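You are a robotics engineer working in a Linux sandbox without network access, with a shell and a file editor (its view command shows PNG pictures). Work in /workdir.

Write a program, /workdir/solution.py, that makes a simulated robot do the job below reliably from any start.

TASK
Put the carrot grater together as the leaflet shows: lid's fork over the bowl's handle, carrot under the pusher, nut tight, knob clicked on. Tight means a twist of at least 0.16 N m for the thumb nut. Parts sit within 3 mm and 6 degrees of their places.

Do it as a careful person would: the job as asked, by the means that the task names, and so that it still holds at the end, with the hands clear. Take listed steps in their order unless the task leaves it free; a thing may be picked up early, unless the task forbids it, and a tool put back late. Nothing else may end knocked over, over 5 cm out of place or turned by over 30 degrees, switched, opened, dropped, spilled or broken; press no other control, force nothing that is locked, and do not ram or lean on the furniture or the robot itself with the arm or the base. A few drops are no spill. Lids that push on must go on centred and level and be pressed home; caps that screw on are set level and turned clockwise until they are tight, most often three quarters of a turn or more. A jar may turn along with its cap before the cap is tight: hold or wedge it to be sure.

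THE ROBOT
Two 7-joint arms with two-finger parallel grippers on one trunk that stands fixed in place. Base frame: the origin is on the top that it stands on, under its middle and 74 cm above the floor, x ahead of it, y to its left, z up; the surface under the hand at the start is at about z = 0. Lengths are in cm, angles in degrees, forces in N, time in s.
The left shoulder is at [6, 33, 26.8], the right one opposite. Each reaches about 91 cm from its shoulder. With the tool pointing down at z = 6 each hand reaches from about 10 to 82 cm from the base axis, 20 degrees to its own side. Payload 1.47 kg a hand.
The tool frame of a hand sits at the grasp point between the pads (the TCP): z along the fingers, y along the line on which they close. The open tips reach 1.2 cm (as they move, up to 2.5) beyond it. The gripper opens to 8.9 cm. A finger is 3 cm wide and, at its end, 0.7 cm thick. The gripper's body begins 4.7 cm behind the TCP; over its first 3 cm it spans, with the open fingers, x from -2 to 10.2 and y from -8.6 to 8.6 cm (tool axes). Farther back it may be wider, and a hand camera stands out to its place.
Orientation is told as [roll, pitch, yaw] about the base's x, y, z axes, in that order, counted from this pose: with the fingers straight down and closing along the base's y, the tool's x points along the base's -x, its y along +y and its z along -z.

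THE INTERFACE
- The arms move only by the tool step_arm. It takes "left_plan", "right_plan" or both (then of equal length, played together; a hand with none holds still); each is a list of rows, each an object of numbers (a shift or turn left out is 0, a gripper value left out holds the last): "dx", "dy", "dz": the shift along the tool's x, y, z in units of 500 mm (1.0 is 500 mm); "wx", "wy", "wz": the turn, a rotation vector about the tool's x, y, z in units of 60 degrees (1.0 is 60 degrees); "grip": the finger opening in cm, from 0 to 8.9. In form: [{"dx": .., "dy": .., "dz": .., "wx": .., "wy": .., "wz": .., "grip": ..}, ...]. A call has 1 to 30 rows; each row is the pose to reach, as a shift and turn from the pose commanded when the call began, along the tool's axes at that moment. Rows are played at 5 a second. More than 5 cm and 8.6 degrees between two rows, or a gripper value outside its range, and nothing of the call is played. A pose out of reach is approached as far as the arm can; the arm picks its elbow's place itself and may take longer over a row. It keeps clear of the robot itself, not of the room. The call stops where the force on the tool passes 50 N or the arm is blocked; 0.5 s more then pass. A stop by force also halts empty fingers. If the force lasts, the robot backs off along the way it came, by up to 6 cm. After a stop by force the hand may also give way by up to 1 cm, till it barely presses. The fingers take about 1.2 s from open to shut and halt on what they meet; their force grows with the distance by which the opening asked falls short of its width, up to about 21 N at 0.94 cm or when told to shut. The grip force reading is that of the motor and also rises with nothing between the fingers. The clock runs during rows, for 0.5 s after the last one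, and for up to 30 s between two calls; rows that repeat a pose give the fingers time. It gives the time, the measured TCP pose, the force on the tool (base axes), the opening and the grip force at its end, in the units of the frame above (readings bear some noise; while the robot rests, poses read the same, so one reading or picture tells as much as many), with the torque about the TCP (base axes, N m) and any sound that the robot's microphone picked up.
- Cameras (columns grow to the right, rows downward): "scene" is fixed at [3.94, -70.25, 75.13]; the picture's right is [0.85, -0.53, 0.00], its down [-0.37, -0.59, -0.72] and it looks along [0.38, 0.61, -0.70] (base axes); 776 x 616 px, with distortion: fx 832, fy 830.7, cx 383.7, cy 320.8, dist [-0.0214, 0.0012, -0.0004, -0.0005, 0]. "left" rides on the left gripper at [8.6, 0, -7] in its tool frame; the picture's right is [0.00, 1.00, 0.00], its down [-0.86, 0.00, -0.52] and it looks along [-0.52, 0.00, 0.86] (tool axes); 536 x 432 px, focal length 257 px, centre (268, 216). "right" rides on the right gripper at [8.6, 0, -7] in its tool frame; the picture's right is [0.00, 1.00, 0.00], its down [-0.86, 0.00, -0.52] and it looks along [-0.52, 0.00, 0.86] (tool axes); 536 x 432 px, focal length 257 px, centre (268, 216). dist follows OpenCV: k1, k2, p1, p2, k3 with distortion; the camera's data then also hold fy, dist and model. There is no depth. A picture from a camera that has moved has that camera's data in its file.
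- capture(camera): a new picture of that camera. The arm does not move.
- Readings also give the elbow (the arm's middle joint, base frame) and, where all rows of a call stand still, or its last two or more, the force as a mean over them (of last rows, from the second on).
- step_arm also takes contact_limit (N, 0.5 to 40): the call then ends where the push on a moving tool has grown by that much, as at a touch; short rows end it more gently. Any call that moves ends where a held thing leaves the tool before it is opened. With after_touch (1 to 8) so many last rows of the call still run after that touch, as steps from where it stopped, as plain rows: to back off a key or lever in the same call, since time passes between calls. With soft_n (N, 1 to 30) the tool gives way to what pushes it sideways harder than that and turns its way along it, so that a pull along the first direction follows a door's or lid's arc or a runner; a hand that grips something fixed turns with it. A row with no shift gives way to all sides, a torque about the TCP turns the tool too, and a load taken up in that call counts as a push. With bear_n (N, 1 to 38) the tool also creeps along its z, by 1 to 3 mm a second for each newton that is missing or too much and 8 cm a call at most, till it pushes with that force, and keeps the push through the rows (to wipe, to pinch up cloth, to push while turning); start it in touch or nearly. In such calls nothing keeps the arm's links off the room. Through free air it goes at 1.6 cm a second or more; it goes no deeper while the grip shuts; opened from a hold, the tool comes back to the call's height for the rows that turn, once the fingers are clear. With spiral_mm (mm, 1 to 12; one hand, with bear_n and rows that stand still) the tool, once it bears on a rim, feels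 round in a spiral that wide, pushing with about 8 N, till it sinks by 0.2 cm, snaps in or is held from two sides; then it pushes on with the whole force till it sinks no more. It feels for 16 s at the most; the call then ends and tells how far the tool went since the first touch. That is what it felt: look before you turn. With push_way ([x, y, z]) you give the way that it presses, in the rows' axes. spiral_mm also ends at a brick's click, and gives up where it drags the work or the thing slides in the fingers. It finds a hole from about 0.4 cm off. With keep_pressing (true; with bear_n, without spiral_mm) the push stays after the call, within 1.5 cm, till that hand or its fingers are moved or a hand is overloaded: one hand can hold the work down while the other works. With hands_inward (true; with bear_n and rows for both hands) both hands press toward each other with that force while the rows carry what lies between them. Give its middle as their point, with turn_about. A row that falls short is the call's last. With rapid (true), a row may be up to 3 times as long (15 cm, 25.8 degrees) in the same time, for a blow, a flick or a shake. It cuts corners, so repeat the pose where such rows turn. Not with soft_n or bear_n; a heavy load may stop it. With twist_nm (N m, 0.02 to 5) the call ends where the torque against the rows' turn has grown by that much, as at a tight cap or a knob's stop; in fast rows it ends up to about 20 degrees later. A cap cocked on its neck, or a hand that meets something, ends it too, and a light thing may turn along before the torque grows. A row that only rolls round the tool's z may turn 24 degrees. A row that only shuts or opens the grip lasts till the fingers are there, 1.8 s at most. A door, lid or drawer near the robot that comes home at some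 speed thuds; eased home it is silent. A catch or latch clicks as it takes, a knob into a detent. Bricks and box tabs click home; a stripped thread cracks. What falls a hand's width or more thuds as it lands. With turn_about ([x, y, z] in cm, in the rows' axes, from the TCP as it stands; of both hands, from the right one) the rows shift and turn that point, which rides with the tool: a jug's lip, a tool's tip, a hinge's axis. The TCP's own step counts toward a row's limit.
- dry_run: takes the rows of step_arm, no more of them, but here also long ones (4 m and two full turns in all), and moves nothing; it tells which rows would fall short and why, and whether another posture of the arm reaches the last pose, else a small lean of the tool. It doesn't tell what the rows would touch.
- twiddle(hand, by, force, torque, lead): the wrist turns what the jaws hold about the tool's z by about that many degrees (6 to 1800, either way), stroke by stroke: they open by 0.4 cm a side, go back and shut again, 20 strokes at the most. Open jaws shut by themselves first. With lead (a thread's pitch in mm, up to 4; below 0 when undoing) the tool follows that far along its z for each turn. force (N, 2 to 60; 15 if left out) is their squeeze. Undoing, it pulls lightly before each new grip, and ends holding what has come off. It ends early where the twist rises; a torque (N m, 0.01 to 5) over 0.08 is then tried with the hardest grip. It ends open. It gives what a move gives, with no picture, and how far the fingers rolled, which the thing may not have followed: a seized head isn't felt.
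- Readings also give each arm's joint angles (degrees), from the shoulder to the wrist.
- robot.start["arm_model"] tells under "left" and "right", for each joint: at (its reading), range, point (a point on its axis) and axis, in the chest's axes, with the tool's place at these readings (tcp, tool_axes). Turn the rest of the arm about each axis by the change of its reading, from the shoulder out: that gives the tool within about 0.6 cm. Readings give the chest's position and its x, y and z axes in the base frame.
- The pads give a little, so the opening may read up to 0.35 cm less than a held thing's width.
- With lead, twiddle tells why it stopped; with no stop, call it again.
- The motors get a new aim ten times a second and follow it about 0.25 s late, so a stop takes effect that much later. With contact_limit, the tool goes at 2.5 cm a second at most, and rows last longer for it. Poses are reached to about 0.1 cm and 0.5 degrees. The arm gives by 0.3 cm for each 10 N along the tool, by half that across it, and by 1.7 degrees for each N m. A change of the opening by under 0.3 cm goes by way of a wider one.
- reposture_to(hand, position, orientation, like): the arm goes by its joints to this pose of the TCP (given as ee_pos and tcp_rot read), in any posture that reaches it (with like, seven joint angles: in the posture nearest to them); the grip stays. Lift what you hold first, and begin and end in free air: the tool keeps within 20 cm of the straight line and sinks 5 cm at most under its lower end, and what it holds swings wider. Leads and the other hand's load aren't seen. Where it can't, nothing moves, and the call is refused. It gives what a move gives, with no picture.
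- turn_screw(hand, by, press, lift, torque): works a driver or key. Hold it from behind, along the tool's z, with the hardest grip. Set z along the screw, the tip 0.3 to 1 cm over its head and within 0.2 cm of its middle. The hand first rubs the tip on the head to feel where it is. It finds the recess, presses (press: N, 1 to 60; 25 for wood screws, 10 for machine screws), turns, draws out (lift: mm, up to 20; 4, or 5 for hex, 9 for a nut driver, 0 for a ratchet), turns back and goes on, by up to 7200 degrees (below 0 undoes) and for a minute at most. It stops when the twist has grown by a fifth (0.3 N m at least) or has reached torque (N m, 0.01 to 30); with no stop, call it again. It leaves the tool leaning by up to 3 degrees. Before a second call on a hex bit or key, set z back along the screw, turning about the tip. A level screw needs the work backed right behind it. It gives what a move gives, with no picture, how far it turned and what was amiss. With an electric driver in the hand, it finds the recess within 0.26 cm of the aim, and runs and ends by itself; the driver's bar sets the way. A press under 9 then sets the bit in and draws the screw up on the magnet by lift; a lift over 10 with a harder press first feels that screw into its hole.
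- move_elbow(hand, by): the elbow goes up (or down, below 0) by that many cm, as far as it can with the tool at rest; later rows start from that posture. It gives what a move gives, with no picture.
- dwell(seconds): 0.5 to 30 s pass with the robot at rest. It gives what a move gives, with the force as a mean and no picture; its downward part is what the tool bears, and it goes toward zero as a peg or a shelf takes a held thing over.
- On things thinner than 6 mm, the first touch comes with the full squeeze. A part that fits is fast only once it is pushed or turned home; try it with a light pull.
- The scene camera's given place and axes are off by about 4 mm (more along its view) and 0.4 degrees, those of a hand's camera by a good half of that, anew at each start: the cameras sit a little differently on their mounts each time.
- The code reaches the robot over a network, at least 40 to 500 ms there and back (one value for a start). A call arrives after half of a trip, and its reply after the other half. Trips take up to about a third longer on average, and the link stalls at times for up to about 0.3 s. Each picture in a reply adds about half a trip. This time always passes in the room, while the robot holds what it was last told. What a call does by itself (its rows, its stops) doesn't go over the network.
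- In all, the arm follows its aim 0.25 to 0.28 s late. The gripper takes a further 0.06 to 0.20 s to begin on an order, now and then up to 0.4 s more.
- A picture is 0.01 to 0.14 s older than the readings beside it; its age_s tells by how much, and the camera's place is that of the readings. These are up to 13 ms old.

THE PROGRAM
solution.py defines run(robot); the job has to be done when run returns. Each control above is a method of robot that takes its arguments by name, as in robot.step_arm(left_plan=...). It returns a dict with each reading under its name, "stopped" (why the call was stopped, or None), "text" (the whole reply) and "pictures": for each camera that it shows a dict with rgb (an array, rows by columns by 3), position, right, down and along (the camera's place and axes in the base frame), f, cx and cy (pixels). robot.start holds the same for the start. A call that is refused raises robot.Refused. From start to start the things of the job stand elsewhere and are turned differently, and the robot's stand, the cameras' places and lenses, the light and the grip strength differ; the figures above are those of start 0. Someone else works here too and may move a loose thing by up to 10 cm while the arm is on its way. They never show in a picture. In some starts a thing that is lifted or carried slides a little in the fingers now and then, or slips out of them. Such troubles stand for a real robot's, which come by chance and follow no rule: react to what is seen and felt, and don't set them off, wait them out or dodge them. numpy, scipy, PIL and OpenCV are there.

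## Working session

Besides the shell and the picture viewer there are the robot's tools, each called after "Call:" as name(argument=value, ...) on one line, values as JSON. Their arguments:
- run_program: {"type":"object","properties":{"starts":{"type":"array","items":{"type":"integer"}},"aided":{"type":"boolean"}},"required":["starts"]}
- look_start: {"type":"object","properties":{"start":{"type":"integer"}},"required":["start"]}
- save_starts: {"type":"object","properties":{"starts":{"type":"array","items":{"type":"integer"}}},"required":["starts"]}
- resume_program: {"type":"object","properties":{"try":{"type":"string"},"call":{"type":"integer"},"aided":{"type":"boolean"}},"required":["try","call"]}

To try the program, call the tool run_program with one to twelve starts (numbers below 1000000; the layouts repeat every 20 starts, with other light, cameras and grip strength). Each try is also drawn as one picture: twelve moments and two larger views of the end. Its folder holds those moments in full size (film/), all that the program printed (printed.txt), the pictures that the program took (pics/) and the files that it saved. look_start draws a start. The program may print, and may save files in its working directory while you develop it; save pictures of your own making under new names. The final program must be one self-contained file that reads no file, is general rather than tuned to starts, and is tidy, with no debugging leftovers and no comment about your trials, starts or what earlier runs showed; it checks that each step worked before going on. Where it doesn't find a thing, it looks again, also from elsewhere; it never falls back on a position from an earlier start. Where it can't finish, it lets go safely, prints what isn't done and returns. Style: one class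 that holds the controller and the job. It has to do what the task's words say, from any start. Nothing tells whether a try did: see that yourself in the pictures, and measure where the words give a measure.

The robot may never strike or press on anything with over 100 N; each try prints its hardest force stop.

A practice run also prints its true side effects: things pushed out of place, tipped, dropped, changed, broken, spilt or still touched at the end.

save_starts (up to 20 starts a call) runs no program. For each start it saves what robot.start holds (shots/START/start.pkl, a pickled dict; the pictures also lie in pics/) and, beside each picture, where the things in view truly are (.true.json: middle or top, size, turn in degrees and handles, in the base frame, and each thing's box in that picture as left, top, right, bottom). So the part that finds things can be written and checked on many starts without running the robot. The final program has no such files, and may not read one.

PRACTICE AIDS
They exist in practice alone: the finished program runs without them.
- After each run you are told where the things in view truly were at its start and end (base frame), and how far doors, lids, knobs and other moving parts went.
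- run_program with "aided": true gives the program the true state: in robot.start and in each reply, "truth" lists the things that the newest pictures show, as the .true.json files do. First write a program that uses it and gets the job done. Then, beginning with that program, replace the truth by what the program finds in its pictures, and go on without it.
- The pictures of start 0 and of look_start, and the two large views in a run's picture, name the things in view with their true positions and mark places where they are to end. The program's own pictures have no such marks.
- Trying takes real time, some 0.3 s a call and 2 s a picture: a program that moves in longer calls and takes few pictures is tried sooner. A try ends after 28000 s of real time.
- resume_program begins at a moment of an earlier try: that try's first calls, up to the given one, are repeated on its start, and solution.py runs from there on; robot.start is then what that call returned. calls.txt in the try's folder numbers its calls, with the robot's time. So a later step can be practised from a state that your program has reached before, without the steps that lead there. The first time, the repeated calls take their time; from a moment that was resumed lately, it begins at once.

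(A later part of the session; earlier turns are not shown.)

```bash
cd /workdir && head -c 29000 src/f_job.py
```

```text
# ---------------------------------------------------------------- the job

STEPS = ('spindle', 'disc', 'lid', 'carrot', 'pusher', 'crank', 'nut', 'knob')
LOOKOUTS = {  # the spot on the table, and the heading and tilt of the hand
    'right': (((42, -5), 20, -31), ((18, -10), 30, -10), ((45, -35), 0, -31), ((20, -42), -20, 0)),
    'left': (((48, 35), 0, -31), ((50, 8), -40, -31), ((22, 8), -30, -10), ((22, 35), 0, 0))}
PARKED = {hand: from_polar(hand, (32, 50 * np.sign(base[1]), 32, 0, 0, 0)) for hand, base in BASES.items()}

# A part that keeps catching is tried with these shifts (toward the camera, aside) and turns.
TRIAL_SHIFTS = ((0, 0), (0, 0), (.08, 0), (-.08, 0), (.16, 0), (-.16, 0), (0, .1), (0, -.1),
                (.25, 0), (-.25, 0), (.1, .15), (-.1, -.15), (.1, -.15), (-.1, .15))
TRIAL_TURNS = (0, 0, 0, 3.5, -3.5, 0, 7, -7, 3.5, -3.5, 11, -11, 16, -16, 24, -24, 32, -32, 40, -40)

TIGHT = .16
THREAD = .55


class GraterJob:
    """Drives the robot and does the job. A step that fails raises RuntimeError and is tried again."""

    def __init__(self, robot):
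        self.robot, self.readings = robot, robot.start
        self.aim = {hand: self.tool(hand) for hand in BASES}
        self.mount = dict.fromkeys(BASES, CAMERA)
        self.tint = {}
        self.parked = set()
        self.ground = [(TOP, pose((40, 0, 2), (0, 0, -90)))]
        self.room = list(FIXTURES)
        self.places = {}            # the pose of each part that is known and not in a hand
        self.clues = {}             # where a lost part last was
        self.built = ['bowl']
        self.touched = False        # whether the grater was worked on since it was last looked over
        self.load = None            # the part in a hand
        self.grasp = None           # the latest plan
        self.spoilt = []            # plans that went wrong

    # ------------------------------------------------------------ what is known

    def tool(self, hand):
        turn = Rotation.from_euler('xyz', self.readings[hand + '_tcp_rot'], degrees=True)
        return pose(self.readings[hand + '_ee_pos'], turn.as_rotvec(degrees=True)) @ attitude(180)

    def opening(self, hand):
        return self.readings[hand + '_grip_width']

    def carries(self, hand):
        return self.load is not None and self.load.hand == hand

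    def things(self, names):
        return [(PARTS[name].form, self.places[name]) for name in names if name in self.places]

    def scene(self, without=None):
        return self.ground + self.room + self.things(name for name in self.places if name != without)

    def seat(self, name, height=0, mate=None):
        """A part's place, or one `height` over it, as set by the part that it meets."""
        mate = mate or PARTS[name].catches[-1][1]
        return self.places[mate] @ inverse(PARTS[mate].seat) @ PARTS[name].seat @ pose(height * UP)

    def base(self):
        """The part that best shows where the grater stands."""
        return 'lid' if 'lid' in self.built else 'bowl'

    def shift(self, names, motion):
        self.places.update({name: motion @ self.places[name] for name in names if name in self.places})

    def lose(self, name, place):
        self.places.pop(name, None)
        self.clues[name] = place[:3, 3] * (1, 1, 0)

    # ------------------------------------------------------------ moving

    def play(self, hand, poses, **options):
        """Moves a hand through the poses. Tells whether it got to the last one."""
        poses = list(poses) + [poses[-1]]
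        self.parked.discard(hand)
        for first in range(0, len(poses), 30):
            chunk, start = poses[first:first + 30], self.aim[hand]
            self.readings = self.robot.step_arm(**{hand + '_plan': rows(start, chunk)}, **options)
            tool = self.tool(hand)
            aim = nearest([start] + chunk, tool) if self.readings['stopped'] else chunk[-1]
            error = change(aim, tool)
            short = length(error[:3]) > .8 or length(error[3:]) > 3
            self.aim[hand] = tool if short else nudged(aim, *(.15 * error).reshape(2, 3))
            self.check_load()
            if short or self.readings['stopped']:
                return False
        return True

    def check_load(self):
        load = self.load
        if load:
            load.clicked |= 'snap' in self.readings['text']
            if self.opening(load.hand) < load.pinch.width - .55:
                self.load = None
                self.lose(load.name, self.tool(load.hand) @ load.grip)
                self.rise(load.hand)
                raise RuntimeError(f'the {load.name} slipped out of the fingers')

    def move(self, hand, goal, step, **options):
        return self.play(hand, line(self.aim[hand], goal, step), **options)

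    def lift(self, hand, height):
        self.move(hand, raised(self.aim[hand], height), .8 if self.carries(hand) else 2)

    def rise(self, hand, room=1):
        """Opens an empty hand a little and takes it straight up, clear of the grater."""
        self.set_grip(hand, min(self.opening(hand) + room, WIDE))
        self.lift(hand, max(22 - self.aim[hand][2, 3], 5))

    def set_grip(self, hand, opening):
        if abs(opening - self.opening(hand)) > .3:
            self.readings = self.robot.step_arm(**{hand + '_plan': [{'grip': float(opening)}]})

    def empty_way(self, hand, goal, opening, step):
        lowest = 21 if length((goal - self.aim[hand])[:3, 3]) > 5 else 0
        return route(hand, self.aim[hand], goal, hand_balls(opening), self.scene(), step, lowest)

    def loaded_way(self, load, start, goal, step):
        balls = np.r_[hand_balls(load.pinch.width), load_balls(load.kind.form, load.grip)]
        return route(load.hand, start, goal, balls, self.scene(load.name), step, 0)

    def travel(self, hand, goal, alone=True):
        """Takes a hand to a pose by a clear way. A load is carried low and slowly."""
        if alone:
            self.make_room(hand)
        for _ in range(3):
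            if self.carries(hand):
                poses = self.loaded_way(self.load, self.aim[hand], goal, 1)
            else:
                poses = self.empty_way(hand, goal, self.opening(hand), 3)
            arrived = poses and self.play(hand, poses)
            if not arrived or self.readings[hand + '_elbow'][2] < 48:
                self.readings = self.robot.move_elbow(hand=hand, by=20)
            if arrived:
                return
        raise RuntimeError(f'the {hand} hand found no way')

    def reaches(self, hand, *legs):
        """Whether the arm can follow some ways, one after the other."""
        poses = [place for leg in legs for place in leg]
        plan = rows(self.aim[hand], poses[::-(len(poses) // 31 + 1)][::-1])
        with suppress(self.robot.Refused):
            return all(legs) and f'{hand} hand would fall short' not in self.robot.dry_run(**{hand + '_plan': plan})
        return False

    def park(self, hand):
        if hand not in self.parked:
            self.travel(hand, PARKED[hand], alone=False)
            self.readings = self.robot.move_elbow(hand=hand, by=20)
            self.parked.add(hand)

    def make_room(self, hand):
        self.park('left' if hand == 'right' else 'right')

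    def unwind(self, hand):
        """Rolls the wrist away from the nearer end of its range."""
        roll = self.readings[hand + '_joint angles'][6] * self.robot.start['arm_model'][hand]['axis'][6][2]
        self.move(hand, nudged(self.aim[hand], turn=(0, 0, -roll / 3)), 3)

    # ------------------------------------------------------------ looking

    def snapshot(self, hand):
        picture, tool = self.robot.capture(camera=hand)['pictures'][hand], self.tool(hand)
        return Record(hand=hand, rgb=np.float32(picture['rgb']), tool=tool, opening=self.opening(hand),
                      focal=picture['f'], centre=np.array([picture['cx'], picture['cy']]) - .5)

    def snapshots(self, hand, tools):
        """Pictures from those of the poses that an empty hand can get to."""
        shots = []
        for tool in tools:
            if np.isfinite(strain(hand, tool)) and clearance(hand, tool, hand_balls(WIDE), self.scene()) > 1:
                with suppress(RuntimeError):
                    self.travel(hand, tool)
                    self.set_grip(hand, WIDE)
                    shots.append(self.snapshot(hand))
        return shots

    def views(self, shots, scene):
        """Snapshots made ready for fitting, with the things that could hide something in them."""
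        return [staged(tinted(altered(shot, eye=shot.tool @ self.mount[shot.hand], scene=[], depth=np.inf,
                                      known=NOTHING), self.tint[shot.hand]),
                       [(fingers(shot.opening), shot.tool)] + scene) for shot in shots]

    def lookouts(self, hand, turn=0):
        return [viewpoint((*spot, 0), 37, heading + turn, tilt) for spot, heading, tilt in LOOKOUTS[hand]]

    def survey(self):
        """Finds the bowl, the room about it and the loose parts, and calibrates both cameras."""
        self.unwind('left')
        self.park('left')
        self.unwind('right')
        self.places, shots = {}, []
        for hand in LOOKOUTS:
            own = self.snapshots(hand, self.lookouts(hand))
            if not own:
                raise RuntimeError(f'the {hand} hand could not look round')
            self.tint[hand] = table_tint(own)
            if not ('bowl' in self.places or self.locate('bowl', self.views(own, self.scene())) or self.search('bowl')):
                raise RuntimeError('the bowl was not found')
            self.calibrate(hand, own)
            shots += own
        self.furnish(shots)
        views = self.views(shots, self.scene())
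        for name in ('lid', 'disc', 'spindle', 'crank', 'pusher', 'carrot', 'knob', 'nut'):
            if self.locate(name, views):
                views = [staged(view, self.things([name])) for view in views]
        for name in STEPS:
            if name not in self.places:
                self.search(name)

    def calibrate(self, hand, shots):
        """Finds how a camera sits on its hand, from views of the bowl from all round."""
        bowl = self.places['bowl']
        rim = apply(bowl, 4.8 * UP)
        tools = [viewpoint(rim, 18, bearing(rim - BASES[hand]) + roll, tilt)
                 for roll, tilt in ((-100, -10), (-30, -31), (30, 10), (100, -10))]
        shots = shots + self.snapshots(hand, [raised(tool, 20 - tool[2, 3]) for tool in tools])
        result = fit(PARTS['bowl'].form, upright(raised(bowl, 1 - bowl[2, 3])), self.views(shots, []),
                     (1, 1, .02, .001, .001, 5), 14, play=.3)
        if result.support < .5:
            raise RuntimeError(f'the {hand} camera could not be calibrated')
        self.mount[hand], self.places['bowl'] = self.mount[hand] @ result.remount, result.pose
        self.ground = [(TOP, result.pose), (BOARD, result.pose)]

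    def furnish(self, shots):
        """Adds what stands behind the board to the room."""
        board = self.ground[-1][1]
        views = best_views(LEAFLET, board @ LEAFLET_PLACE, self.views(shots, []), 3)
        leaflet = best(fit(LEAFLET, board @ pose((aside, 0, 0)) @ LEAFLET_PLACE, views, (1, 2, .3, .1, .5, 2), 14)
                       for aside in range(-8, 9, 2))
        self.room = FIXTURES + [(PEG, board), (WALL, board), (LEAFLET_BULK, leaflet.pose)]

    def locate(self, name, views):
        result = find(PARTS[name], views)
        if result is None or result.score < .7:
            return False
        self.places[name] = result.pose
        return True

    def search(self, name):
        """Looks for a part, first where it last was and then from all over the table."""
        stations = [(hand, tool) for turn in (0, 40, -40) for hand in self.tint for tool in self.lookouts(hand, turn)]
        if name in self.clues:
            spot = self.clues[name]
            hand = min(BASES, key=lambda hand: length(spot - BASES[hand]) + 15 * (hand in self.parked))
            stations = [(hand, viewpoint(spot, 34, bearing(spot - BASES[hand]) + roll, tilt))
                        for roll, tilt in ((0, -15), (70, -15), (-70, -15))] + stations
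        return any(self.locate(name, self.views(self.snapshots(hand, [tool]), self.scene())) for hand, tool in stations)

    def spot(self, name, hand):
        """Looks at a loose part from where the hand is."""
        result = settle(PARTS[name], self.places[name], self.views([self.snapshot(hand)], self.scene(name)))
        if result.score < .7 and result.expected > 50:
            self.lose(name, self.places[name])
            raise RuntimeError(f'the {name} is not where it was')
        self.places[name] = result.pose

    def confirm(self, name, hand):
        """Looks whether a part is still there, now that the fingers are about it."""
        views = self.views([self.snapshot(hand)], self.scene(name))
        result = fit(PARTS[name].form, self.places[name], views, (.15, .15, .05, .3, .3, 1))
        if result.support < .3 and result.expected > 50:
            self.lose(name, self.places[name])
            raise RuntimeError(f'the {name} is not between the fingers')
        self.places[name] = result.pose

    def refit(self, name, shots, hiding=()):
        """Fits a built-in part again. Tells whether the pictures leave no doubt that it is there."""
        kind, place = PARTS[name], self.places[name]
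        views = self.views(shots, self.things(set(self.places) - {name}) + list(hiding))
        result = fit(kind.form, place, views, PLAY[name])
        if len(shots) > 1:
            guesses = twins(kind, place, views) if name == 'spindle' else [place]
            result = best([result] + [fit(kind.form, guess, views, PLAY[name], 14) for guess in guesses])
        if result.support > .4 and result.expected > 20:
            motion = upright(result.pose) @ inverse(upright(place))
            self.shift(self.built if name == self.base() else (), raised(motion, -motion[2, 3]))
            self.places[name] = result.pose
        return result.support > (.35 if len(shots) > 1 else .22) or result.expected < 60

    def watch_load(self, mate=None):
        """Looks how the load sits in the fingers, and where the part is that it has to meet."""
        load, shot = self.load, self.snapshot(self.load.hand)
        result = fit_held(load.kind.form, load.pinch, load.grip, self.views([shot], self.things(self.built)))
        if result.support < .25:
            raise RuntimeError(f'the {load.name} does not look right in the fingers')
        load.grip = result.pose
        if mate and not self.refit(mate, [shot], [(load.kind.form, shot.tool @ load.grip)]):
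            raise RuntimeError(f'the {mate} is not where it was')

    def look_over(self):
        """Looks at the grater from several sides and fits its parts again. Returns the snapshots."""
        hand = min(BASES, key=lambda hand: hand in self.parked)
        for _ in range(2):
            bowl = self.places['bowl']
            tools = [bowl @ pose(22 * UP) @ attitude(heading) for heading in (30, 105, 180)]
            tools = min(tools, tools[::-1], key=lambda order: apart(order[0], self.aim[hand]))
            shots = self.snapshots(hand, tools)
            if shots and self.refit(self.base(), shots):
                for name in self.built:
                    if name in PLAY and name != self.base():
                        self.refit(name, shots)
                return shots
            self.find_grater()
        raise RuntimeError('the grater could not be made out')

    def find_grater(self):
        """Searches for the bowl after it has been pushed aside. What is built into it goes along."""
        before = {name: self.places.pop(name) for name in self.built}
        self.lose('bowl', before['bowl'])
        motion = upright(self.places['bowl']) @ inverse(before['bowl']) if self.search('bowl') else pose()
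        self.places.update(before)
        self.shift(self.built, raised(motion, -motion[2, 3]))

    def height_over_seat(self, name, shots, heights):
        """Looks for a part at some heights over its seat. Returns its height, or infinity if it is amiss."""
        kind, seat = PARTS[name], self.seat(name)
        views = [screened(view, kind.sign[0]) for view in self.views(shots, self.things(set(self.built) - {name}))]
        start = pose(seat[:3, 3], (0, 0, yaw(self.places.get(name, seat))))
        result = best(fit(kind.form, guess, views, (.1, .1, .1, 1, 1, 3))
                      for height in heights for guess in twins(kind, raised(start, height), views))
        if result.support < .3:
            self.lose(name, seat)
            return np.inf
        self.places[name] = result.pose
        offset = result.pose[:3, 3] - seat[:3, 3]
        return offset[2] if length(offset[:2]) < .45 and lean(result.pose) < 7 else np.inf

    def sits(self, name):
        """Looks the grater over, and tells whether a part sits in its place."""
        shots, self.touched = self.look_over(), False
        if name in self.places and length((self.places[name] - self.seat(name))[:2, 3]) > 2:
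            return False
        heights = [0] + [catch for catch, _ in PARTS[name].catches[-1:]]
        return self.height_over_seat(name, shots, heights) < .35

    # ------------------------------------------------------------ picking a part up

    def goals(self, name):
        """The poses in which a part can go onto its seat."""
        kind = PARTS[name]
        turns = np.arange(0, 360, 15)
        if kind.key:
            turns = yaw(self.places[kind.key[0]]) + np.arange(0, 360, kind.key[1])
        if kind.period == 360:
            turns = [min(turns, key=lambda turn: abs(wrapped(turn - yaw(self.places['bowl']))))]
        return [pose(self.seat(name)[:3, 3], (0, 0, turn)) for turn in turns]

    def drop(self, name, grip):
        """How far over its seat a part has to be let go, since the fingers can't enter the chute."""
        height, mate = PARTS[name].catches[0]
        return max(height + .3 - tip_height(PARTS[name].pinches[0], grip), 0) if mate == 'lid' else 0

    def stops(self, name, grip, goal):
        """Poses of the hand on a part's way down to its seat."""
        heights = np.linspace(PARTS[name].catches[0][0] + 1.5, self.drop(name, grip), 6)
        ends = [pose(goal[:3, 3], (0, 0, yaw(self.places['bowl'])))] if name == 'crank' else []
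        return [place @ inverse(grip) for place in [raised(goal, height) for height in heights] + ends]

    def options(self, name, start, pinch, rests=()):
        """Grasps that take a part from `start` to its seat, or else to one of some `rests`."""
        def reluctance(hand, tool):
            repeats = sum(old.hand == hand and apart(old.tool, tool) < 3 for old in self.spoilt)
            way = apart(raised(self.aim[hand], tool[2, 3] - self.aim[hand][2, 3]), tool)
            return way / 150 - .6 * (way < 2) + .5 * repeats

        def stops(grip, goal):
            if rests:
                return [raised(goal, height) @ inverse(grip) for height in (4, 0)]
            return self.stops(name, grip, goal)

        def fits(hand, balls, grip, goal):
            return clearance(hand, stops(grip, goal), balls, scene) > .1

        kind, scene = PARTS[name], self.scene(name)
        for grasp in grasps(kind.form, pinch, start, rests or self.goals(name), self.ground,
                            scene[len(self.ground):], reluctance, fits):
            yield altered(grasp, name=name, kind=kind, stops=stops(grasp.grip, grasp.goal), detour=bool(rests))

    def detours(self, name):
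        """Grasps that take a part to a free place, from where it is easy to put in."""
        kind, start, others = PARTS[name], self.places[name], self.scene(name)[len(self.ground):]
        for places in islice(free_places(kind, start, self.ground, others), 3):
            onward = [(grasp.cost, place) for place in places
                      for grasp in islice(self.options(name, place, kind.pinches[0]), 1)]
            rests = [place for cost, place in onward if cost < min(cost for cost, _ in onward) + .3]
            options = [self.options(name, start, pinch, rests) for pinch in kind.pinches if rests]
            yield from islice(merge(*options, key=lambda grasp: grasp.cost), 8)

    def plan(self, name):
        """Chooses the easiest grasp that takes a part to its seat, if need be by a detour."""
        first, later = tee(islice(self.options(name, self.places[name], PARTS[name].pinches[0]), 25))
        for grasp in chain(takewhile(lambda grasp: grasp.cost < 3, first), self.detours(name), later):
            hand, stops = grasp.hand, grasp.stops
            self.make_room(hand)
            if self.reaches(hand, self.empty_way(hand, grasp.hover, grasp.opening, 30), [grasp.tool],
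                            self.loaded_way(grasp, grasp.hover, stops[0], 30), stops[-2:]):
                self.grasp = grasp
                return grasp
        self.lose(name, self.places[name])
        raise RuntimeError(f'no grasp takes the {name} to its place')

    def approach(self, name):
        """Brings the open fingers over a part, and plans the grasp anew from what the hand sees there."""
        grasp = self.plan(name)
        for _ in range(4):
            hand = grasp.hand
            self.set_grip(hand, grasp.opening)
            self.travel(hand, grasp.hover)
            self.spot(name, hand)
            grasp = self.plan(name)
            if grasp.hand == hand and apart(self.aim[hand], grasp.hover) < 3:
                self.set_grip(hand, grasp.opening)
                self.move(hand, grasp.hover, 1.5)
                return grasp
        raise RuntimeError(f'the hand did not settle over the {name}')

    def pick(self, name):
        if name not in self.places and not self.search(name):
            raise LookupError(f'the {name} is nowhere to be seen')
        grasp = self.approach(name)
        hand, pinch = grasp.hand, grasp.pinch
        try:
            if not self.move(hand, grasp.tool, .45, contact_limit=5):
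                raise RuntimeError(f'the fingers met something on the way to the {name}')
            self.confirm(name, hand)
            grip = inverse(self.tool(hand)) @ self.places[name]
            if length((pad_frame(pinch, grip) - pad_frame(pinch, grasp.grip))[:3, 3]) > .55:
                raise RuntimeError(f'the {name} is not well between the fingers')
            self.set_grip(hand, 0)
            if abs(self.opening(hand) - pinch.width) > .4:
                raise RuntimeError(f'the fingers did not close on the {name}')
        except RuntimeError:
            self.set_grip(hand, grasp.opening)
            self.move(hand, grasp.hover, 1.5)
            raise
        del self.places[name]
        back = grasp.stops[-1] if grasp.detour else grasp.tool
        self.load = altered(grasp, grip=squeezed(pinch, grip), back=back, rest=back @ grip, clicked=False)
        self.move(hand, grasp.hover, .6)
        self.watch_load()

    # ------------------------------------------------------------ putting a part in

    def load_offset(self):
        """Where the load is from its seat."""
        return (self.tool(self.load.hand) @ self.load.grip - self.seat(self.load.name))[:3, 3]

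    def load_goal(self, height):
        """The load's pose at a height over its seat, turned so that the hand is about as planned."""
        load = self.load
        mate = next((mate for catch, mate in load.kind.catches if catch < height + .45), None)
        turn = yaw(load.stops[0] @ load.grip)
        if load.kind.key:
            turn += wrapped(yaw(self.places[load.kind.key[0]]) - turn, load.kind.key[1])
        return pose(self.seat(load.name, height, mate)[:3, 3], (0, 0, turn))

    def lower(self, height, end, misses, keyed):
        """Lowers the load from a height till it touches something. After misses it feels about."""
        load = self.load
        heading = spin(yaw(self.aim[load.hand] @ attitude(0)))
        shift = heading[:3, :2] @ TRIAL_SHIFTS[misses % len(TRIAL_SHIFTS)]
        turn = keyed * TRIAL_TURNS[misses] * (.3 if load.name == 'lid' else 1)
        tools = [nudged(self.load_goal(level), shift, turn * UP) @ inverse(load.grip)
                 for level in descent(height, end, [catch for catch, _ in load.kind.catches])]
        stops = self.stops(load.name, load.grip, self.load_goal(0))
        if clearance(load.hand, stops, hand_balls(self.opening(load.hand)), self.scene()) < -.3:
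            raise RuntimeError(f'the {load.name} has shifted too far in the fingers')
        if self.move(load.hand, tools[0], .5, contact_limit=6):
            self.play(load.hand, tools, contact_limit=4 if load.name == 'pusher' else 2.5)

    def insert(self):
        """Takes the load onto its seat. Where it catches, it is lifted, looked at and tried again."""
        load, self.touched = self.load, True
        catches, offset = load.kind.catches, self.load_offset()
        catch, height, misses = catches[0], min(offset[2], catches[0][0] + 1.5), 0
        if length(offset[:2]) > .6:
            height = catch[0] + 1.5
            self.travel(load.hand, self.load_goal(height) @ inverse(load.grip))
        for _ in TRIAL_TURNS:
            self.watch_load(catch[1])
            end = self.drop(load.name, load.grip)
            self.lower(height, end if end > .1 else -.25, misses, bool(load.kind.key) and catch == catches[-1])
            height = self.load_offset()[2]
            if height < end + (.9 if load.name == 'knob' else .3):
                return
            met = min(catches, key=lambda other: abs(other[0] - height))
            catch, height, misses = met, height + .45, misses + 1 if met == catch else 1
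            self.lift(load.hand, .45)
        raise RuntimeError(f'the {load.name} did not go in')

    def press_home(self):
        """Pushes the knob down till it clicks."""
        load = self.load
        for limit in (3, 3, 2):
            if not load.clicked:
                depth = max(self.load_offset()[2], 0) + .3
                self.move(load.hand, raised(self.aim[load.hand], -depth), .06, contact_limit=limit)
        if not load.clicked and self.load_offset()[2] > .15:
            raise RuntimeError('the knob did not click on')

    def let_go(self):
        """Leaves the load where it is. One that belongs to the crank is first swung over the handle."""
        load, self.load = self.load, None
        self.places[load.name] = self.tool(load.hand) @ load.grip
        if load.name in ('crank', 'knob') and length((self.places[load.name] - self.seat(load.name))[:3, 3]) < .6:
            self.swing_crank(load.hand, [load.name])
        self.rise(load.hand)

    def set_down(self):
        """Takes the load clear of the grater and sets it down, if it can at its place of rest."""
        load, offset = self.load, self.load_offset()
        if length(offset[:2]) < 1.5:
            self.lift(load.hand, max(load.kind.catches[0][0] + 1.5 - offset[2], 0))
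        tool = load.rest @ inverse(load.grip)
        if clearance(load.hand, tool, hand_balls(load.opening), self.scene()) < 0:
            tool = load.back
        with suppress(RuntimeError):
            self.travel(load.hand, raised(tool, 4))
        if self.load:
            depth = -ground_under(load.kind, self.aim[load.hand] @ load.grip, self.ground).max()
            self.play(load.hand, [raised(self.aim[load.hand], height - depth) for height in descent(depth, -1.2, [0])],
                      contact_limit=2.5)
            self.let_go()

    def install(self, name):
        """Puts a part in its place, after setting right what an earlier attempt has left."""
        if self.load:
            self.set_down()
        if not (self.touched and self.sits(name)):
            self.pick(name)
            if self.load.detour:
                self.set_down()
                self.pick(name)
            if self.load.detour:
                raise RuntimeError(f'the {name} is still hard to reach')
            self.insert()
            if name == 'knob':
                self.press_home()
            self.let_go()
            if not self.sits(name):
                raise RuntimeError(f'the {name} does not sit in its place')
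        self.built.append(name)

    # ------------------------------------------------------------ the crank and the nut

    def crank_error(self):
        return wrapped(yaw(self.places['crank']) - yaw(self.places['bowl']))

    def swing_crank(self, hand, riders=()):
        """Takes the crank round, with the hand that is on it, till it points along the bowl's handle."""
        error = self.crank_error()
        motions = [about(self.places['crank'][:3, 3], -angle * UP)
                   for angle in np.linspace(0, error, int(abs(error) / 3) + 2)]
        self.play(hand, [motion @ self.aim[hand] for motion in motions], contact_limit=6)
        self.shift({'spindle', 'dis
```

```bash
cd /workdir && tail -c 5200 src/f_job.py; echo ------; cat dev/t_log.py; echo -----; cat dev/t_w.py; echo -----; cat dev/lib.py; echo ----; cat dev/sub.py dev/build.py dev/lg
```

```text
dle."""
        error = self.crank_error()
        motions = [about(self.places['crank'][:3, 3], -angle * UP)
                   for angle in np.linspace(0, error, int(abs(error) / 3) + 2)]
        self.play(hand, [motion @ self.aim[hand] for motion in motions], contact_limit=6)
        self.shift({'spindle', 'disc', 'crank', *riders}, motions[-1])

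    def cage(self, width):
        """Sets the right hand's fingers loosely about the crank's end, which is so wide, and swings it."""
        crank, opening = upright(self.places['crank']), width + 1.4
        self.make_room('right')
        self.set_grip('right', opening)
        for tilt in (60, 52, 68):
            tool = crank @ pose((5.3, 0, .5)) @ attitude(0, tilt) @ pose(-2.2 * UP)
            outside = nudged(tool, 4 * crank[:3, 0])
            if self.reaches('right', self.empty_way('right', outside, opening, 30), [tool]):
                self.travel('right', outside)
                if self.move('right', tool, .4, contact_limit=4):
                    self.set_grip('right', width + .4)
                    self.swing_crank('right', ['knob'] if 'knob' in self.built else [])
                    return
                self.move('right', outside, 1)
        raise RuntimeError('the crank could not be held')

    def uncage(self):
        self.set_grip('right', self.opening('right') + 1)
        self.move('right', nudged(self.aim['right'], 4 * self.places['crank'][:3, 0]), 1)

    def screw(self):
        """Turns the nut down with the left hand, a few lobes to a stroke, till it holds against the twist."""
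        def turned(angle):
            return nudged(start, -angle / 3000 * UP, -angle * UP)

        axis = self.seat('nut')[:3, 3]
        heading = min(yaw(self.places['bowl']) + 180, bearing(axis - BASES['left']) + 140)
        start = pose(axis + (fingertip(2.5) - .1) * UP) @ attitude(heading)
        self.set_grip('left', 4)
        self.travel('left', raised(start, 4), alone=False)
        if not self.move('left', start, .4, contact_limit=5):
            raise RuntimeError('the fingers did not get round the nut')
        idle, twists = [], []
        for _ in range(26):
            idle.append(self.readings['left_torque'][2])
            self.set_grip('left', 0)
            if abs(self.opening('left') - 2.5) > .4:
                raise RuntimeError('the fingers did not close on the nut')
            for angle in (0, 45, 90):
                self.play('left', [turned(angle + step) for step in (5, 15, 30, 45)])
                twists.append(self.readings['left_torque'][2] - np.mean(idle))
                if twists[-1] > TIGHT + .07 or sum(twist > TIGHT + .02 for twist in twists) > 3:
                    return
            self.set_grip('left', 3.6)
            self.play('left', [turned(angle) for angle in (130, *range(120, -1, -15))])
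        raise RuntimeError('the nut did not get tight')

    def tighten(self):
        """Screws the nut down while the right hand keeps the crank from turning."""
        if self.touched:
            self.look_over()
        self.touched = True
        self.cage(1.34)
        try:
            self.screw()
        finally:
            self.rise('left', 1.5)
            self.park('left')
            self.uncage()
        if self.height_over_seat('nut', self.look_over(), (0, -THREAD)) > -THREAD / 2:
            raise RuntimeError('the nut is not down on the crank')
        self.touched = False

    def point_crank(self):
        """Makes sure that the crank ends over the handle."""
        if abs(self.crank_error()) > 3:
            try:
                self.cage(2.36)
                self.uncage()
            finally:
                self.look_over()
            if abs(self.crank_error()) > 3:
                raise RuntimeError('the crank does not point along the handle')

    # ------------------------------------------------------------ the whole job

    def withdraw(self):
        if self.load:
            self.set_down()
        for hand in BASES:
            self.park(hand)

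    def persist(self, action, attempts):
        """Tries an action till it works. Tells whether it did."""
        for _ in range(attempts):
            try:
                action()
                return True
            except (RuntimeError, self.robot.Refused) as trouble:
                print(f'Trouble: {trouble}.')
                self.spoilt += [self.grasp] if self.grasp else []
            except LookupError as loss:
                print(f'Trouble: {loss}.')
                break
        return False

    def run(self):
        steps = [(f'put the {name} in', partial(self.install, name), 8) for name in STEPS]
        steps = [('find the parts', self.survey, 3), *steps[:-1], ('tighten the nut', self.tighten, 3),
                 steps[-1], ('point the crank along the handle', self.point_crank, 3)]
        while steps and self.persist(*steps[0][1:]):
            del steps[0]
        undone = [task for task, _, _ in steps] + ([] if self.persist(self.withdraw, 3) else ['take the hands away'])
        print('Not done: ' + ', '.join(undone) + '.' if undone else 'The grater is put together.')


def run(robot):
    GraterJob(robot).run()
------
import pickle, time, functools, traceback
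np.set_printoptions(precision=2, suppress=True, linewidth=200)
LOG = open('log.txt', 'w', buffering=1)
NAMES = {'bowl': 'grater bowl', 'spindle': 'drive spindle', 'disc': 'grating disc', 'lid': 'grater lid', 'carrot': 'carrot piece', 'pusher': 'food pusher', 'crank': 'crank arm', 'nut': 'thumb nut', 'knob': 'crank knob'}
_job = None; _depth = 0; _n = 0; _t0 = time.time(); STATS = {}; _cur = None
def P(T): return f'{T[:3, 3]} y{yaw(T):.1f} l{lean(T):.1f}'
def TT(T): return f'{T[:3, 3]} h{yaw(T @ attitude(0)):.0f} t{np.degrees(np.arctan2(-T[2, 0], -T[2, 2])):.0f}'
def log(*a): _print(f"{_job.readings['time']:6.1f}" + ' ' * _depth, *a, file=LOG)
_print = print
def print(*a, **k):
    _print(f"{_job.readings['time']:.0f}s", *a, **k); log('PRINT', *a)
def show(x):
    if isinstance(x, np.ndarray) and x.shape == (4, 4): return TT(x) if x[2, 2] < -.3 else P(x)
    if isinstance(x, (list, tuple)): return f'<{len(x)}>'
    if isinstance(x, Record):
        if hasattr(x, 'support'): return f'fit({P(x.pose)} s{x.support:.2f} e{x.expected:.0f}' + (f' sc{x.score:.2f})' if hasattr(x, 'score') else ')')
        if hasattr(x, 'hover'): return f'plan({x.hand} {TT(x.tool)} -> {TT(x.stops[-1])} spare {x.opening - x.pinch.width:.1f} cost {x.cost:.1f}{" DETOUR" * x.detour})'
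        return 'rec'
    return f'{x:.2f}' if isinstance(x, float) else str(x)
def wrap(name, enter=False, extra=None, quiet=None):
    f = getattr(GraterJob, name, None) or globals()[name]
    @functools.wraps(f)
    def g(*a, **k):
        global _depth, _cur
        if name == 'install': _cur = a[1]
        args = ' '.join(show(x) for x in a if not isinstance(x, GraterJob))
        if enter: log('>', name, args)
        _depth += 1
        try: r = f(*a, **k)
        finally: _depth -= 1
        if not (quiet and quiet(r, *a, **k)) and (not enter or r is not None or extra): log(name, '' if enter else args, '=', show(r), extra(r, *a, **k) if extra else '')
        return r
    if hasattr(GraterJob, name): setattr(GraterJob, name, g)
    else: globals()[name] = g
_last = []
_fit = fit
def fit(*a, **k):
    r = _fit(*a, **k); _last.append(r); del _last[:-12]; return r
_best = best
def best(fits):
    r = _best(fits); _last.append(r); return r
for n in 'survey install pick insert search tighten look_over find_grater set_down press_home cage screw let_go point_crank withdraw'.split():
    if hasattr(GraterJob, n): wrap(n, True)
for n in 'plan locate sits swing_crank'.split(): wrap(n)
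wrap('settle', quiet=lambda *a: _cur is None)
for n in 'refit height_over_seat'.split(): wrap(n, extra=lambda *a: show(_last[-1]))
wrap('reaches', quiet=lambda r, *a: r, extra=lambda r, j, h, *legs: [len(l) for l in legs])
wrap('travel', extra=lambda r, j, h, *a, **k: f"J {np.round(j.readings[h + '_joint angles']).astype(int)} elbow z {j.readings[h + '_elbow'][2]}", quiet=lambda r, j, h, *a, **k: j.readings[h + '_elbow'][2] > 48)
wrap('calibrate', extra=lambda r, j, h, s: f"{change(CAMERA, j.mount[h])} {P(j.places['bowl'])}")
wrap('set_grip', extra=lambda r, j, h, o: f"{j.opening(h)} F {j.readings[h + '_gripper_force']}", quiet=lambda r, j, h, o: o > 0)
def pe(r, j, h, poses, **k):
    R = j.readings; t = [l for l in R['text'].split('\n') if l.startswith('heard')]
    if j.load and 'contact_limit' in k and not r: STATS[j.load.name] = STATS.get(j.load.name, 0) + 1
    return f"{k or ''} at {TT(j.tool(h))} off {change(j.tool(h), poses[-1])[:3]} F {R[h + '_wrist_force']} T {R[h + '_torque']} g {j.opening(h)} {(R['stopped'] or '').replace('the force on the tool changed by as much as was asked', 'touch')[:45]} {t or ''}" + (f' H {j.load_offset()}' if j.load else '')
wrap('play', extra=pe, quiet=lambda r, j, h, poses, **k: r and k.get('contact_limit', 9) > 4 and 'heard' not in j.readings['text'] and not (j.opening(h) < 2.7 and not j.load and abs(j.readings[h + '_torque'][2]) > .06))
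wrap('fit_held', extra=lambda r, f, p, g, v: f'moved {change(g, r.pose)}')
_snap = GraterJob.snapshot
def snap(j, hand):
    global _n
    out = {}; cap = j.robot.capture
    class R:
        def __getattr__(s, k): return getattr(robot0, k)
        def capture(s, **k): out.update(cap(**k)); return out
    robot0 = j.robot; j.robot = R()
    try: shot = _snap(j, hand)
    finally: j.robot = robot0
    _n += 1
    d = dict(vars(shot), rgb=np.uint8(shot.rgb), mount=dict(j.mount), tint=dict(j.tint), places=dict(j.places), built=list(j.built), truth=out.get('truth'),
             ground=[p for _, p in j.ground], room=[p for _, p in j.room], load=j.load and (j.load.name, j.load.grip))
    pickle.dump(d, open(f's{_n:03d}.pkl', 'wb'))
    log(f'#{_n}', hand, TT(shot.tool), *[f"TRUE {t['centre']} y{t['yaw']} t{t['tilt']}" for t in out.get('truth') or [] if t['name'] == NAMES.get(_cur)])
    return shot
GraterJob.snapshot = snap
def run(robot):
    global _job
    _job = GraterJob(robot)
    try: _job.run()
    except Exception: log(traceback.format_exc()); _print(traceback.format_exc()[-600:])
    _print('touches', STATS, 'real', round(time.time() - _t0))
-----
def wiggle(j, force, radius, twist, **opt):
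    h = j.load.hand; start = j.aim[h]; hub = (start @ j.load.grip)[:3, 3]; t = np.arange(1, 31) / 30
    poses = [nudged(about(hub, twist * np.sin(2 * np.pi * s) * UP) @ start, radius * abs(np.sin(np.pi * s)) ** .5 * spin(360 * 5 * s)[:3, 0]) for s in t]
    t0 = j.readings['time']
    j.readings = j.robot.step_arm(**{h + '_plan': rows(start, poses)}, bear_n=force, push_way=(-UP @ start[:3, :3]).tolist(), **opt)
    j.aim[h] = j.tool(h); R = j.readings
    log('wiggle', force, radius, twist, opt, 'H', j.load_offset(), 'F', R[h + '_wrist_force'], 'T', R[h + '_torque'], R['stopped'], f"{R['time'] - t0:.1f}s")
_insert = GraterJob.insert
def insert(j):
    _insert(j)
    name, h = j.load.name, j.load.hand
    if name not in ('disc', 'crank'): return
    rng = np.random.default_rng(int(j.readings['time'] * 10)); out = []
    level = 1.5 if name == 'disc' else 1.25
    for i, (force, radius, twist) in enumerate([(2, .15, 10), (1, .2, 12), (3, .15, 12), (2, .25, 12), (2, .08, 12)] * 2):
        j.lift(h, level + .6 - j.load_offset()[2])
        j.watch_load('spindle')
        shift, turn = np.r_[rng.normal(0, .05, 2), 0], rng.choice([-1, 1]) * rng.uniform(5, 9)
        j.move(h, nudged(j.load_goal(level + .3), shift, turn * UP) @ inverse(j.load.grip), .3)
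        log('TRIAL', shift, round(turn, 1), 'H', j.load_offset(), j.readings[h + '_wrist_force'])
        for k in range(2):
            wiggle(j, force, radius, twist)
            if i == 0 and k == 0: log(j.readings['text'])
            if j.load_offset()[2] < level - .5: break
        out.append(f'{force}/{radius}:{k if j.load_offset()[2] < level - .5 else "X"}')
    _print(name, *out)
    j.lift(h, .5)
    _insert(j)
GraterJob.insert = insert
_install = GraterJob.install
def install(j, name):
    if name == 'nut': raise LookupError('stop')
    _install(j, name)
GraterJob.install = install
-----
from scipy.spatial import cKDTree
import pickle, sys, glob, json, time
for f in sorted(glob.glob('/workdir/src/[a-e]_*.py')): exec(compile(open(f).read(), f, 'exec'))
np.set_printoptions(precision=3, suppress=True, linewidth=200)
sys.path.insert(0, '/workdir/dev')
from mont import mont
if 'agreement' not in dir():
    def agreement(a, b, sides): return 1
NOM = CAMERA
def rtool(r, h):
    tool = pose(r[h + '_ee_pos']); tool[:3, :3] = Rotation.from_euler('xyz', r[h + '_tcp_rot'], degrees=True).as_matrix() @ np.diag([-1., 1, -1]); return tool
def load(f):
    p = pickle.load(open('/workdir/runs/' + f + '.pkl', 'rb')); r = p['read']
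    h = min(('left', 'right'), key=lambda h: abs(np.linalg.norm(p['position'] - r[h + '_ee_pos']) - 11.1))
    tool = rtool(r, h)
    return Record(name=f, hand=h, rgb=p['rgb'].astype('f4'), eye=tool @ CAMERA, focal=p['f'], centre=np.array([p['cx'] - .5, p['cy'] - .5]), tool=tool,
                  scene=[(fingers(r[h + '_grip_width']), tool)], truth={t['name']: t for t in p['truth'] or []}, read=r)
def draw(view, form, place, scale=4, pad=12, size=None):
    e = outline(view, form, place)
    if not len(e.points): return np.zeros((10, 10, 3), 'u1')
    lo = np.maximum(e.pixels.min(0) - pad, 0).astype(int); hi = (e.pixels.max(0) + pad).astype(int)
    if size: scale = size / (hi - lo).max()
    im = cv2.resize(view.rgb[lo[1]:hi[1], lo[0]:hi[0], ::-1].clip(0, 255).astype('u1'), None, fx=scale, fy=scale, interpolation=cv2.INTER_CUBIC)
    for p in e.pixels: cv2.circle(im, tuple(np.round(((p - lo + .5) * scale - .5) * 16).astype(int)), 16, (255, 0, 255), -1, cv2.LINE_AA, 4)
    return im
RUNS = {s: ('027' if s < 3 else '028' if s < 15 else '029') + f'_start{s}' for s in range(20)}
SURVEY = 'sr0 sr1 sr2 sr3 sl0 sl1 sl2 sl3'.split(); CAL = 'cr0 cr1 cr2 cr3 cl0 cl1 cl2 cl3'.split()
NAMES = {'bowl': 'grater bowl', 'spindle': 'drive spindle', 'disc': 'grating disc', 'lid': 'grater lid', 'carrot': 'carrot piece', 'pusher': 'food pusher', 'crank': 'crank arm', 'nut': 'thumb nut', 'knob': 'crank knob', 'board': 'grater board', 'leaflet': 'leaflet'}
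def truths(views):
    T = {}
    for v in views:
        for n, t in v.truth.items():
            if t['centre'][2] < 50: T[n] = t
    return {k: T[n] for k, n in NAMES.items() if n in T}
CENTRE = dict(bowl=(1.39, 0, 3.3), spindle=(0, 0, 7.7), disc=(0, 0, .75), lid=(.7, 0, 2.7), carrot=(0, 0, 1.9), pusher=(0, 0, 2.2), crank=(2.74, 0, 1.3), nut=(0, 0, .7), knob=(0, 0, 1.5))
def true_pose(name, t): return pose(t['centre'], (0, 0, t['yaw'])) @ pose(-np.array(CENTRE[name]))
def prepared(s, names=SURVEY + CAL):
    V = [load(f'{RUNS[s]}/{n}') for n in names]
    tint = {h: table_tint([v for v in V if v.hand == h and v.name.split('/')[1][0] == 's']) for h in BASES}
    V = [tinted(v, tint[v.hand]) for v in V]
    return V
def classes(v):
    pal = np.array([(0, 0, 0), (255, 255, 255), (0, 0, 0), (255, 0, 255), (0, 100, 255), (0, 255, 0), (0, 0, 0), (0, 0, 0), (0, 110, 130), (90, 90, 60)], 'f4')
    return (np.einsum('chw,ck->hwk', np.float32(v.suits), pal).clip(0, 255) * (.4 + .6 * getattr(v, 'open', np.ones(1))[..., None])).astype('u1')
def stage0(v, scene): return staged(altered(v, scene=[], depth=np.inf, known=NOTHING), v.scene + scene)

def calibrated(s):
    import os
    f = f'/tmp/cal{s}.pkl'; V = prepared(s)
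    if not os.path.exists(f):
        b = upright(find(PARTS['bowl'], [stage0(v, FIXTURES + [(TOP, pose((40, 0, 2), (0, 0, -90)))]) for v in V[:4]]).pose); M = {}
        for h in ('right', 'left'):
            r = fit(PARTS['bowl'].form, b, [v for v in V if v.hand == h], (1, 1, .3, .01, .01, 5), 14, play=.3); M[h] = r.remount; b = upright(r.pose)
        pickle.dump((b, M), open(f, 'wb'))
    b, M = pickle.load(open(f, 'rb'))
    return [altered(v, eye=v.eye @ M[v.hand]) for v in V], b, M
def room(s):
    V, b, M = calibrated(s)
    V = [stage0(v, []) for v in V]; W = best_views(LEAFLET, b @ LEAFLET_PLACE, V[:8], 3)
    lf = max((fit(LEAFLET, b @ pose((dx, 0, 0)) @ LEAFLET_PLACE, W, (1, 2, .3, .1, .5, 2), 14) for dx in range(-6, 7, 2)), key=lambda r: r.support)
    scene = FIXTURES + [(TOP, b), (BOARD, b), (PEG, b), (WALL, b), (LEAFLET_BULK, lf.pose), (PARTS['bowl'].form, b)]
    return [staged(v, scene) for v in V], b, M, scene
def err(name, p, t):
    c = apply(p, CENTRE[name]) - t['centre']; k = PARTS[name]
    yaw = wrapped(bearing(p[:2, 0]) - t['yaw'], k.period) if k.period and t['tilt'] < 20 else 0
    return length(c), yaw, lean(p) - t['tilt']

def snap(run, n, without=None):
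    d = pickle.load(open(f'/workdir/runs/{run}/s{n:03d}.pkl', 'rb')); s = Record(**d); s.rgb = np.float32(s.rgb)
    s.truth = {k: t for t in d['truth'] or [] for k, m in NAMES.items() if t['name'] == m}
    scene = [(fingers(s.opening), s.tool)] + list(zip((TOP, BOARD), s.ground)) + [(PARTS[k].form, p) for k, p in s.places.items() if k != without]
    s.eye = s.tool @ s.mount[s.hand]; s.tints = s.tint; s.scene = []; s.depth = np.inf; s.known = NOTHING
    if s.hand not in s.tints: return None
    return staged(tinted(s, s.tints[s.hand]), scene)

def raw(run, n):
    d = pickle.load(open(f'/workdir/runs/{run}/s{n:03d}.pkl', 'rb')); s = Record(**d); s.rgb = np.float32(s.rgb)
    s.truth = {k: t for t in d['truth'] or [] for k, m in NAMES.items() if t['name'] == m}
    return s
def view_of(s, tint, mount, scene):
    return staged(tinted(altered(s, eye=s.tool @ mount, scene=[], depth=np.inf, known=NOTHING), tint), [(fingers(s.opening), s.tool)] + scene)
def PP(T): return f'{T[:3, 3].round(2)} y{yaw(T):.1f} l{lean(T):.1f}'
----
def sub(f, a, b):
    f = '/workdir/src/' + dict(a='a_geometry', b='b_models', c='c_vision', d='d_planning', e='e_grasps', f='f_job')[f] + '.py'
    s = open(f).read()
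    if isinstance(a, tuple):
        assert s.count(a[0]) == 1, (f, a[0], s.count(a[0])); i = s.index(a[0]); j = s.index(a[1], i) if a[1] else len(s); s = s[:i] + b + s[j:]
    else:
        assert s.count(a) == 1, (f, a, s.count(a)); s = s.replace(a, b)
    open(f, 'w').write(s)
import sys, glob
s = ''.join(open(f).read() + '\n' for f in sorted(glob.glob('/workdir/src/[a-z]_*.py'))).rstrip('\n') + '\n'
for t in sys.argv[1:]: s += '\n\n' + open(f'/workdir/dev/{t}.py').read()
open('/workdir/solution.py', 'w').write(s)
#!/bin/bash
# usage: lg run from to [n]
sed -n "/$2/,/$3/p" /workdir/runs/$1/log.txt | sed -E "s/stopped in row ([0-9]+) \([a-z]+ hand\): the force on the tool changed by as much as was asked; the */r\1 /; s/\{'contact_limit': ([0-9.]+)\}/c\1/; s/fit_held rec rec \[[^]]*\] h[-0-9]+ t[-0-9]+ <1> = /held /; s/settle rec \[[^]]*\] y[-0-9.]+ l[0-9.]+ /settle /; s/ +/ /g" | cut -c1-220 | head -${4:-100}
```

```bash
cd /workdir && cat dev/v4.py; echo -----; cat dev/g1.py; echo ----; cat dev/held.py; ls runs | tail -30
```

```text
import sys; sys.path.insert(0,'/workdir/dev')
from lib import *
from multiprocessing import Pool
def one(s):
    V,b,M,scene=room(s); T=truths(V); S=V[:8]; o=f'{s:2d}'; t0=time.time(); P={}
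    for n in 'lid disc spindle crank pusher carrot knob nut'.split():
        r=find(PARTS[n],S)
        if r is None: o+=f' | {n} NONE'; continue
        S=[staged(v,[(PARTS[n].form,r.pose)]) for v in S]; e=err(n,r.pose,T[n]); P[n]=r.pose
        bad=e[0]>.35 or abs(e[1])>6 and PARTS[n].period==360 or abs(e[2])>3
        o+=f' | {n[:2]} {r.support:.2f} {r.score:.1f}'+(f' !{e[0]:.1f},{e[1]:.0f},{e[2]:.0f}' if bad else '')
    pickle.dump(P,open(f'/tmp/parts{s}.pkl','wb'))
    return o+f' {time.time()-t0:.0f}s'
if __name__=='__main__':
    with Pool(2) as p:
        for o in p.imap(one,[int(a) for a in sys.argv[1:]] or range(20)): print(o)
-----
import sys; sys.path.insert(0,'/workdir/dev')
from lib import *
exec(open('/workdir/src/f_job.py').read())
from multiprocessing import Pool
def TT(T): return f'h{yaw(T @ attitude(0)):.0f} t{np.degrees(np.arctan2(-T[2, 0],-T[2,2])):.0f}'
def one(s):
    b,M=pickle.load(open(f'/tmp/cal{s}.pkl','rb')); j=GraterJob.__new__(GraterJob)
    from layouts import L
    lf=L[s].get('leaflet'); dx=-(lf['centre'][1]-b[1,3]) if lf else 0
    j.ground=[(TOP,b),(BOARD,b)]; j.room=FIXTURES+[(PEG,b),(WALL,b),(LEAFLET_BULK,b@pose((dx,0,0))@LEAFLET_PLACE)]
    j.places=dict(pickle.load(open(f'/tmp/parts{s}.pkl','rb')),bowl=b); j.park=lambda h:0; j.reaches=lambda h,*p:all(p); o=f'{s:2d}'
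    j.aim=dict(PARKED); j.spoilt=[]; j.clues={}
    for n in STEPS:
        t0=time.time()
        try:
            for _ in range(2):
                p=j.plan(n); o+=f' |{n[:2]} {p.hand[0]} {TT(p.tool)}>{TT(p.goal@inverse(p.grip))}'+{2.2:'',2.0:'?',1.2:'!'}[round(p.opening-p.pinch.width,1)]
                if p.cost>1.8: o+=f' c{p.cost:.1f}'
                if not p.detour: break
                o+=f' VIA{p.pinch.width} {p.goal[:3,3].round(1)}'; j.places[n]=p.goal
            j.aim=dict(PARKED); j.aim[p.hand]=b@pose(22*UP)@attitude(105)
        except RuntimeError: o+=f' |{n} NONE'
        if time.time()-t0>3: o+=f' ({time.time()-t0:.0f}s)'
        j.places[n]=j.seat(n)
    return o
with Pool(2) as p:
    for o in p.imap(one,[int(a) for a in sys.argv[1:]] or range(20)): print(o)
----
import sys; sys.path.insert(0,'/workdir/dev')
from lib import *
np.set_printoptions(precision=2)
for run in sys.argv[1:]:
    last=None;n=0
    for f in sorted(glob.glob(f'/workdir/runs/{run}/s*.pkl')):
        d=pickle.load(open(f,'rb'))
        if not d['load']: last=None; continue
        name,grip=d['load']; n=n+1 if name==last else 0; last=name
        t=[t for t in d['truth'] or [] if t['name']==NAMES[name]]
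        if t and n<3: print(run[4:],f[-7:-4],name,'true in tool',apply(inverse(d['tool']),t[0]['centre']),'believed',apply(grip,CENTRE[name]),'tilt',t[0]['tilt'],round(lean(d['tool']@grip),1))
028_start8
028_start9
029_start15
029_start16
029_start17
029_start18
029_start19
030_start1
030_start15
030_start4
030_start5
031_start5
032_start19
033_start20
033_start21
033_start23
033_start24
033_start25
033_start26
033_start27
033_start28
033_start32
033_start34
033_start36
033_start39
034_start25
035_start22
035_start25
035_start26
035_start28
```

```bash
cd /workdir && export OMP_NUM_THREADS=1 OPENBLAS_NUM_THREADS=1 && grep -n "carrot" runs/033_start20/log.txt | head -20 | cut -c1-220; grep -n "settle" runs/033_start20/log.txt | tail -8 | cut -c1-220
```

```text
26: 118.6  locate carrot <8> = True 
116: 406.0 > install carrot
117: 406.0  > pick carrot
118: 433.6   plan carrot = plan(right [ 17.12 -26.73   3.04] h-2 t23 -> [ 36.91 -21.     3.81] h-2 t23 spare 2.2 cost 1.1 DETOUR) 
121: 441.1 PRINT Trouble: the carrot is not where it was.
122: 441.1 > install carrot
123: 441.1  > pick carrot
124: 441.1   > search carrot
125: 441.1    locate carrot <0> = False 
126: 441.1    locate carrot <0> = False 
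127: 441.1    locate carrot <0> = False 
129: 449.1    locate carrot <1> = False 
133: 454.0    locate carrot <1> = False 
135: 459.7    locate carrot <1> = False 
139: 463.8    locate carrot <1> = True 
141: 463.8   plan carrot = plan(right [ 16.98 -26.55   3.19] h-2 t22 -> [ 36.93 -20.96   4.19] h-32 t22 spare 2.2 cost 1.5 DETOUR) 
144: 491.5 PRINT Trouble: the carrot is not where it was.
145: 491.5 > install carrot
146: 491.5  > pick carrot
147: 491.5   > search carrot
253: 707.1     settle rec [ 17.43 -27.4   -0.1 ] y0.0 l0.0 <1> = fit([ 17.46 -27.73  -0.23] y-0.5 l4.5 s0.15 e44 sc0.42) 
254: 707.1     settle rec [ 18.93 -26.57   1.08] y178.3 l87.6 <1> = fit([ 19.01 -26.66   1.19] y178.0 l87.6 s0.34 e53 sc0.73) 
259: 730.4   settle rec [ 19.01 -26.66   1.19] y178.0 l87.6 <1> = fit([ 19.14 -26.65   1.17] y177.7 l87.6 s0.25 e131 sc0.58) 
270: 741.3     settle rec [ 16.93 -25.72  -0.16] y-0.0 l0.0 <1> = fit([ 16.94 -25.68  -0.05] y-0.0 l0.0 s0.11 e53 sc0.35) 
271: 741.3     settle rec [ 14.97 -27.35   0.83] y9.2 l87.6 <1> = fit([ 19.03 -26.98   1.19] y175.9 l87.6 s0.26 e44 sc0.62) 
276: 750.7     settle rec [ 17.49 -27.19  -0.08] y0.0 l0.0 <1> = fit([ 17.65 -28.16  -0.05] y0.0 l0.0 s0.13 e56 sc0.39) 
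277: 750.7     settle rec [ 18.92 -26.53   1.06] y178.7 l87.6 <1> = fit([ 19.01 -26.62   1.19] y178.6 l87.6 s0.33 e53 sc0.71) 
282: 771.8   settle rec [ 19.01 -26.62   1.19] y178.6 l87.6 <1> = fit([ 19.13 -26.65   1.17] y177.6 l87.6 s0.24 e133 sc0.55) 
```

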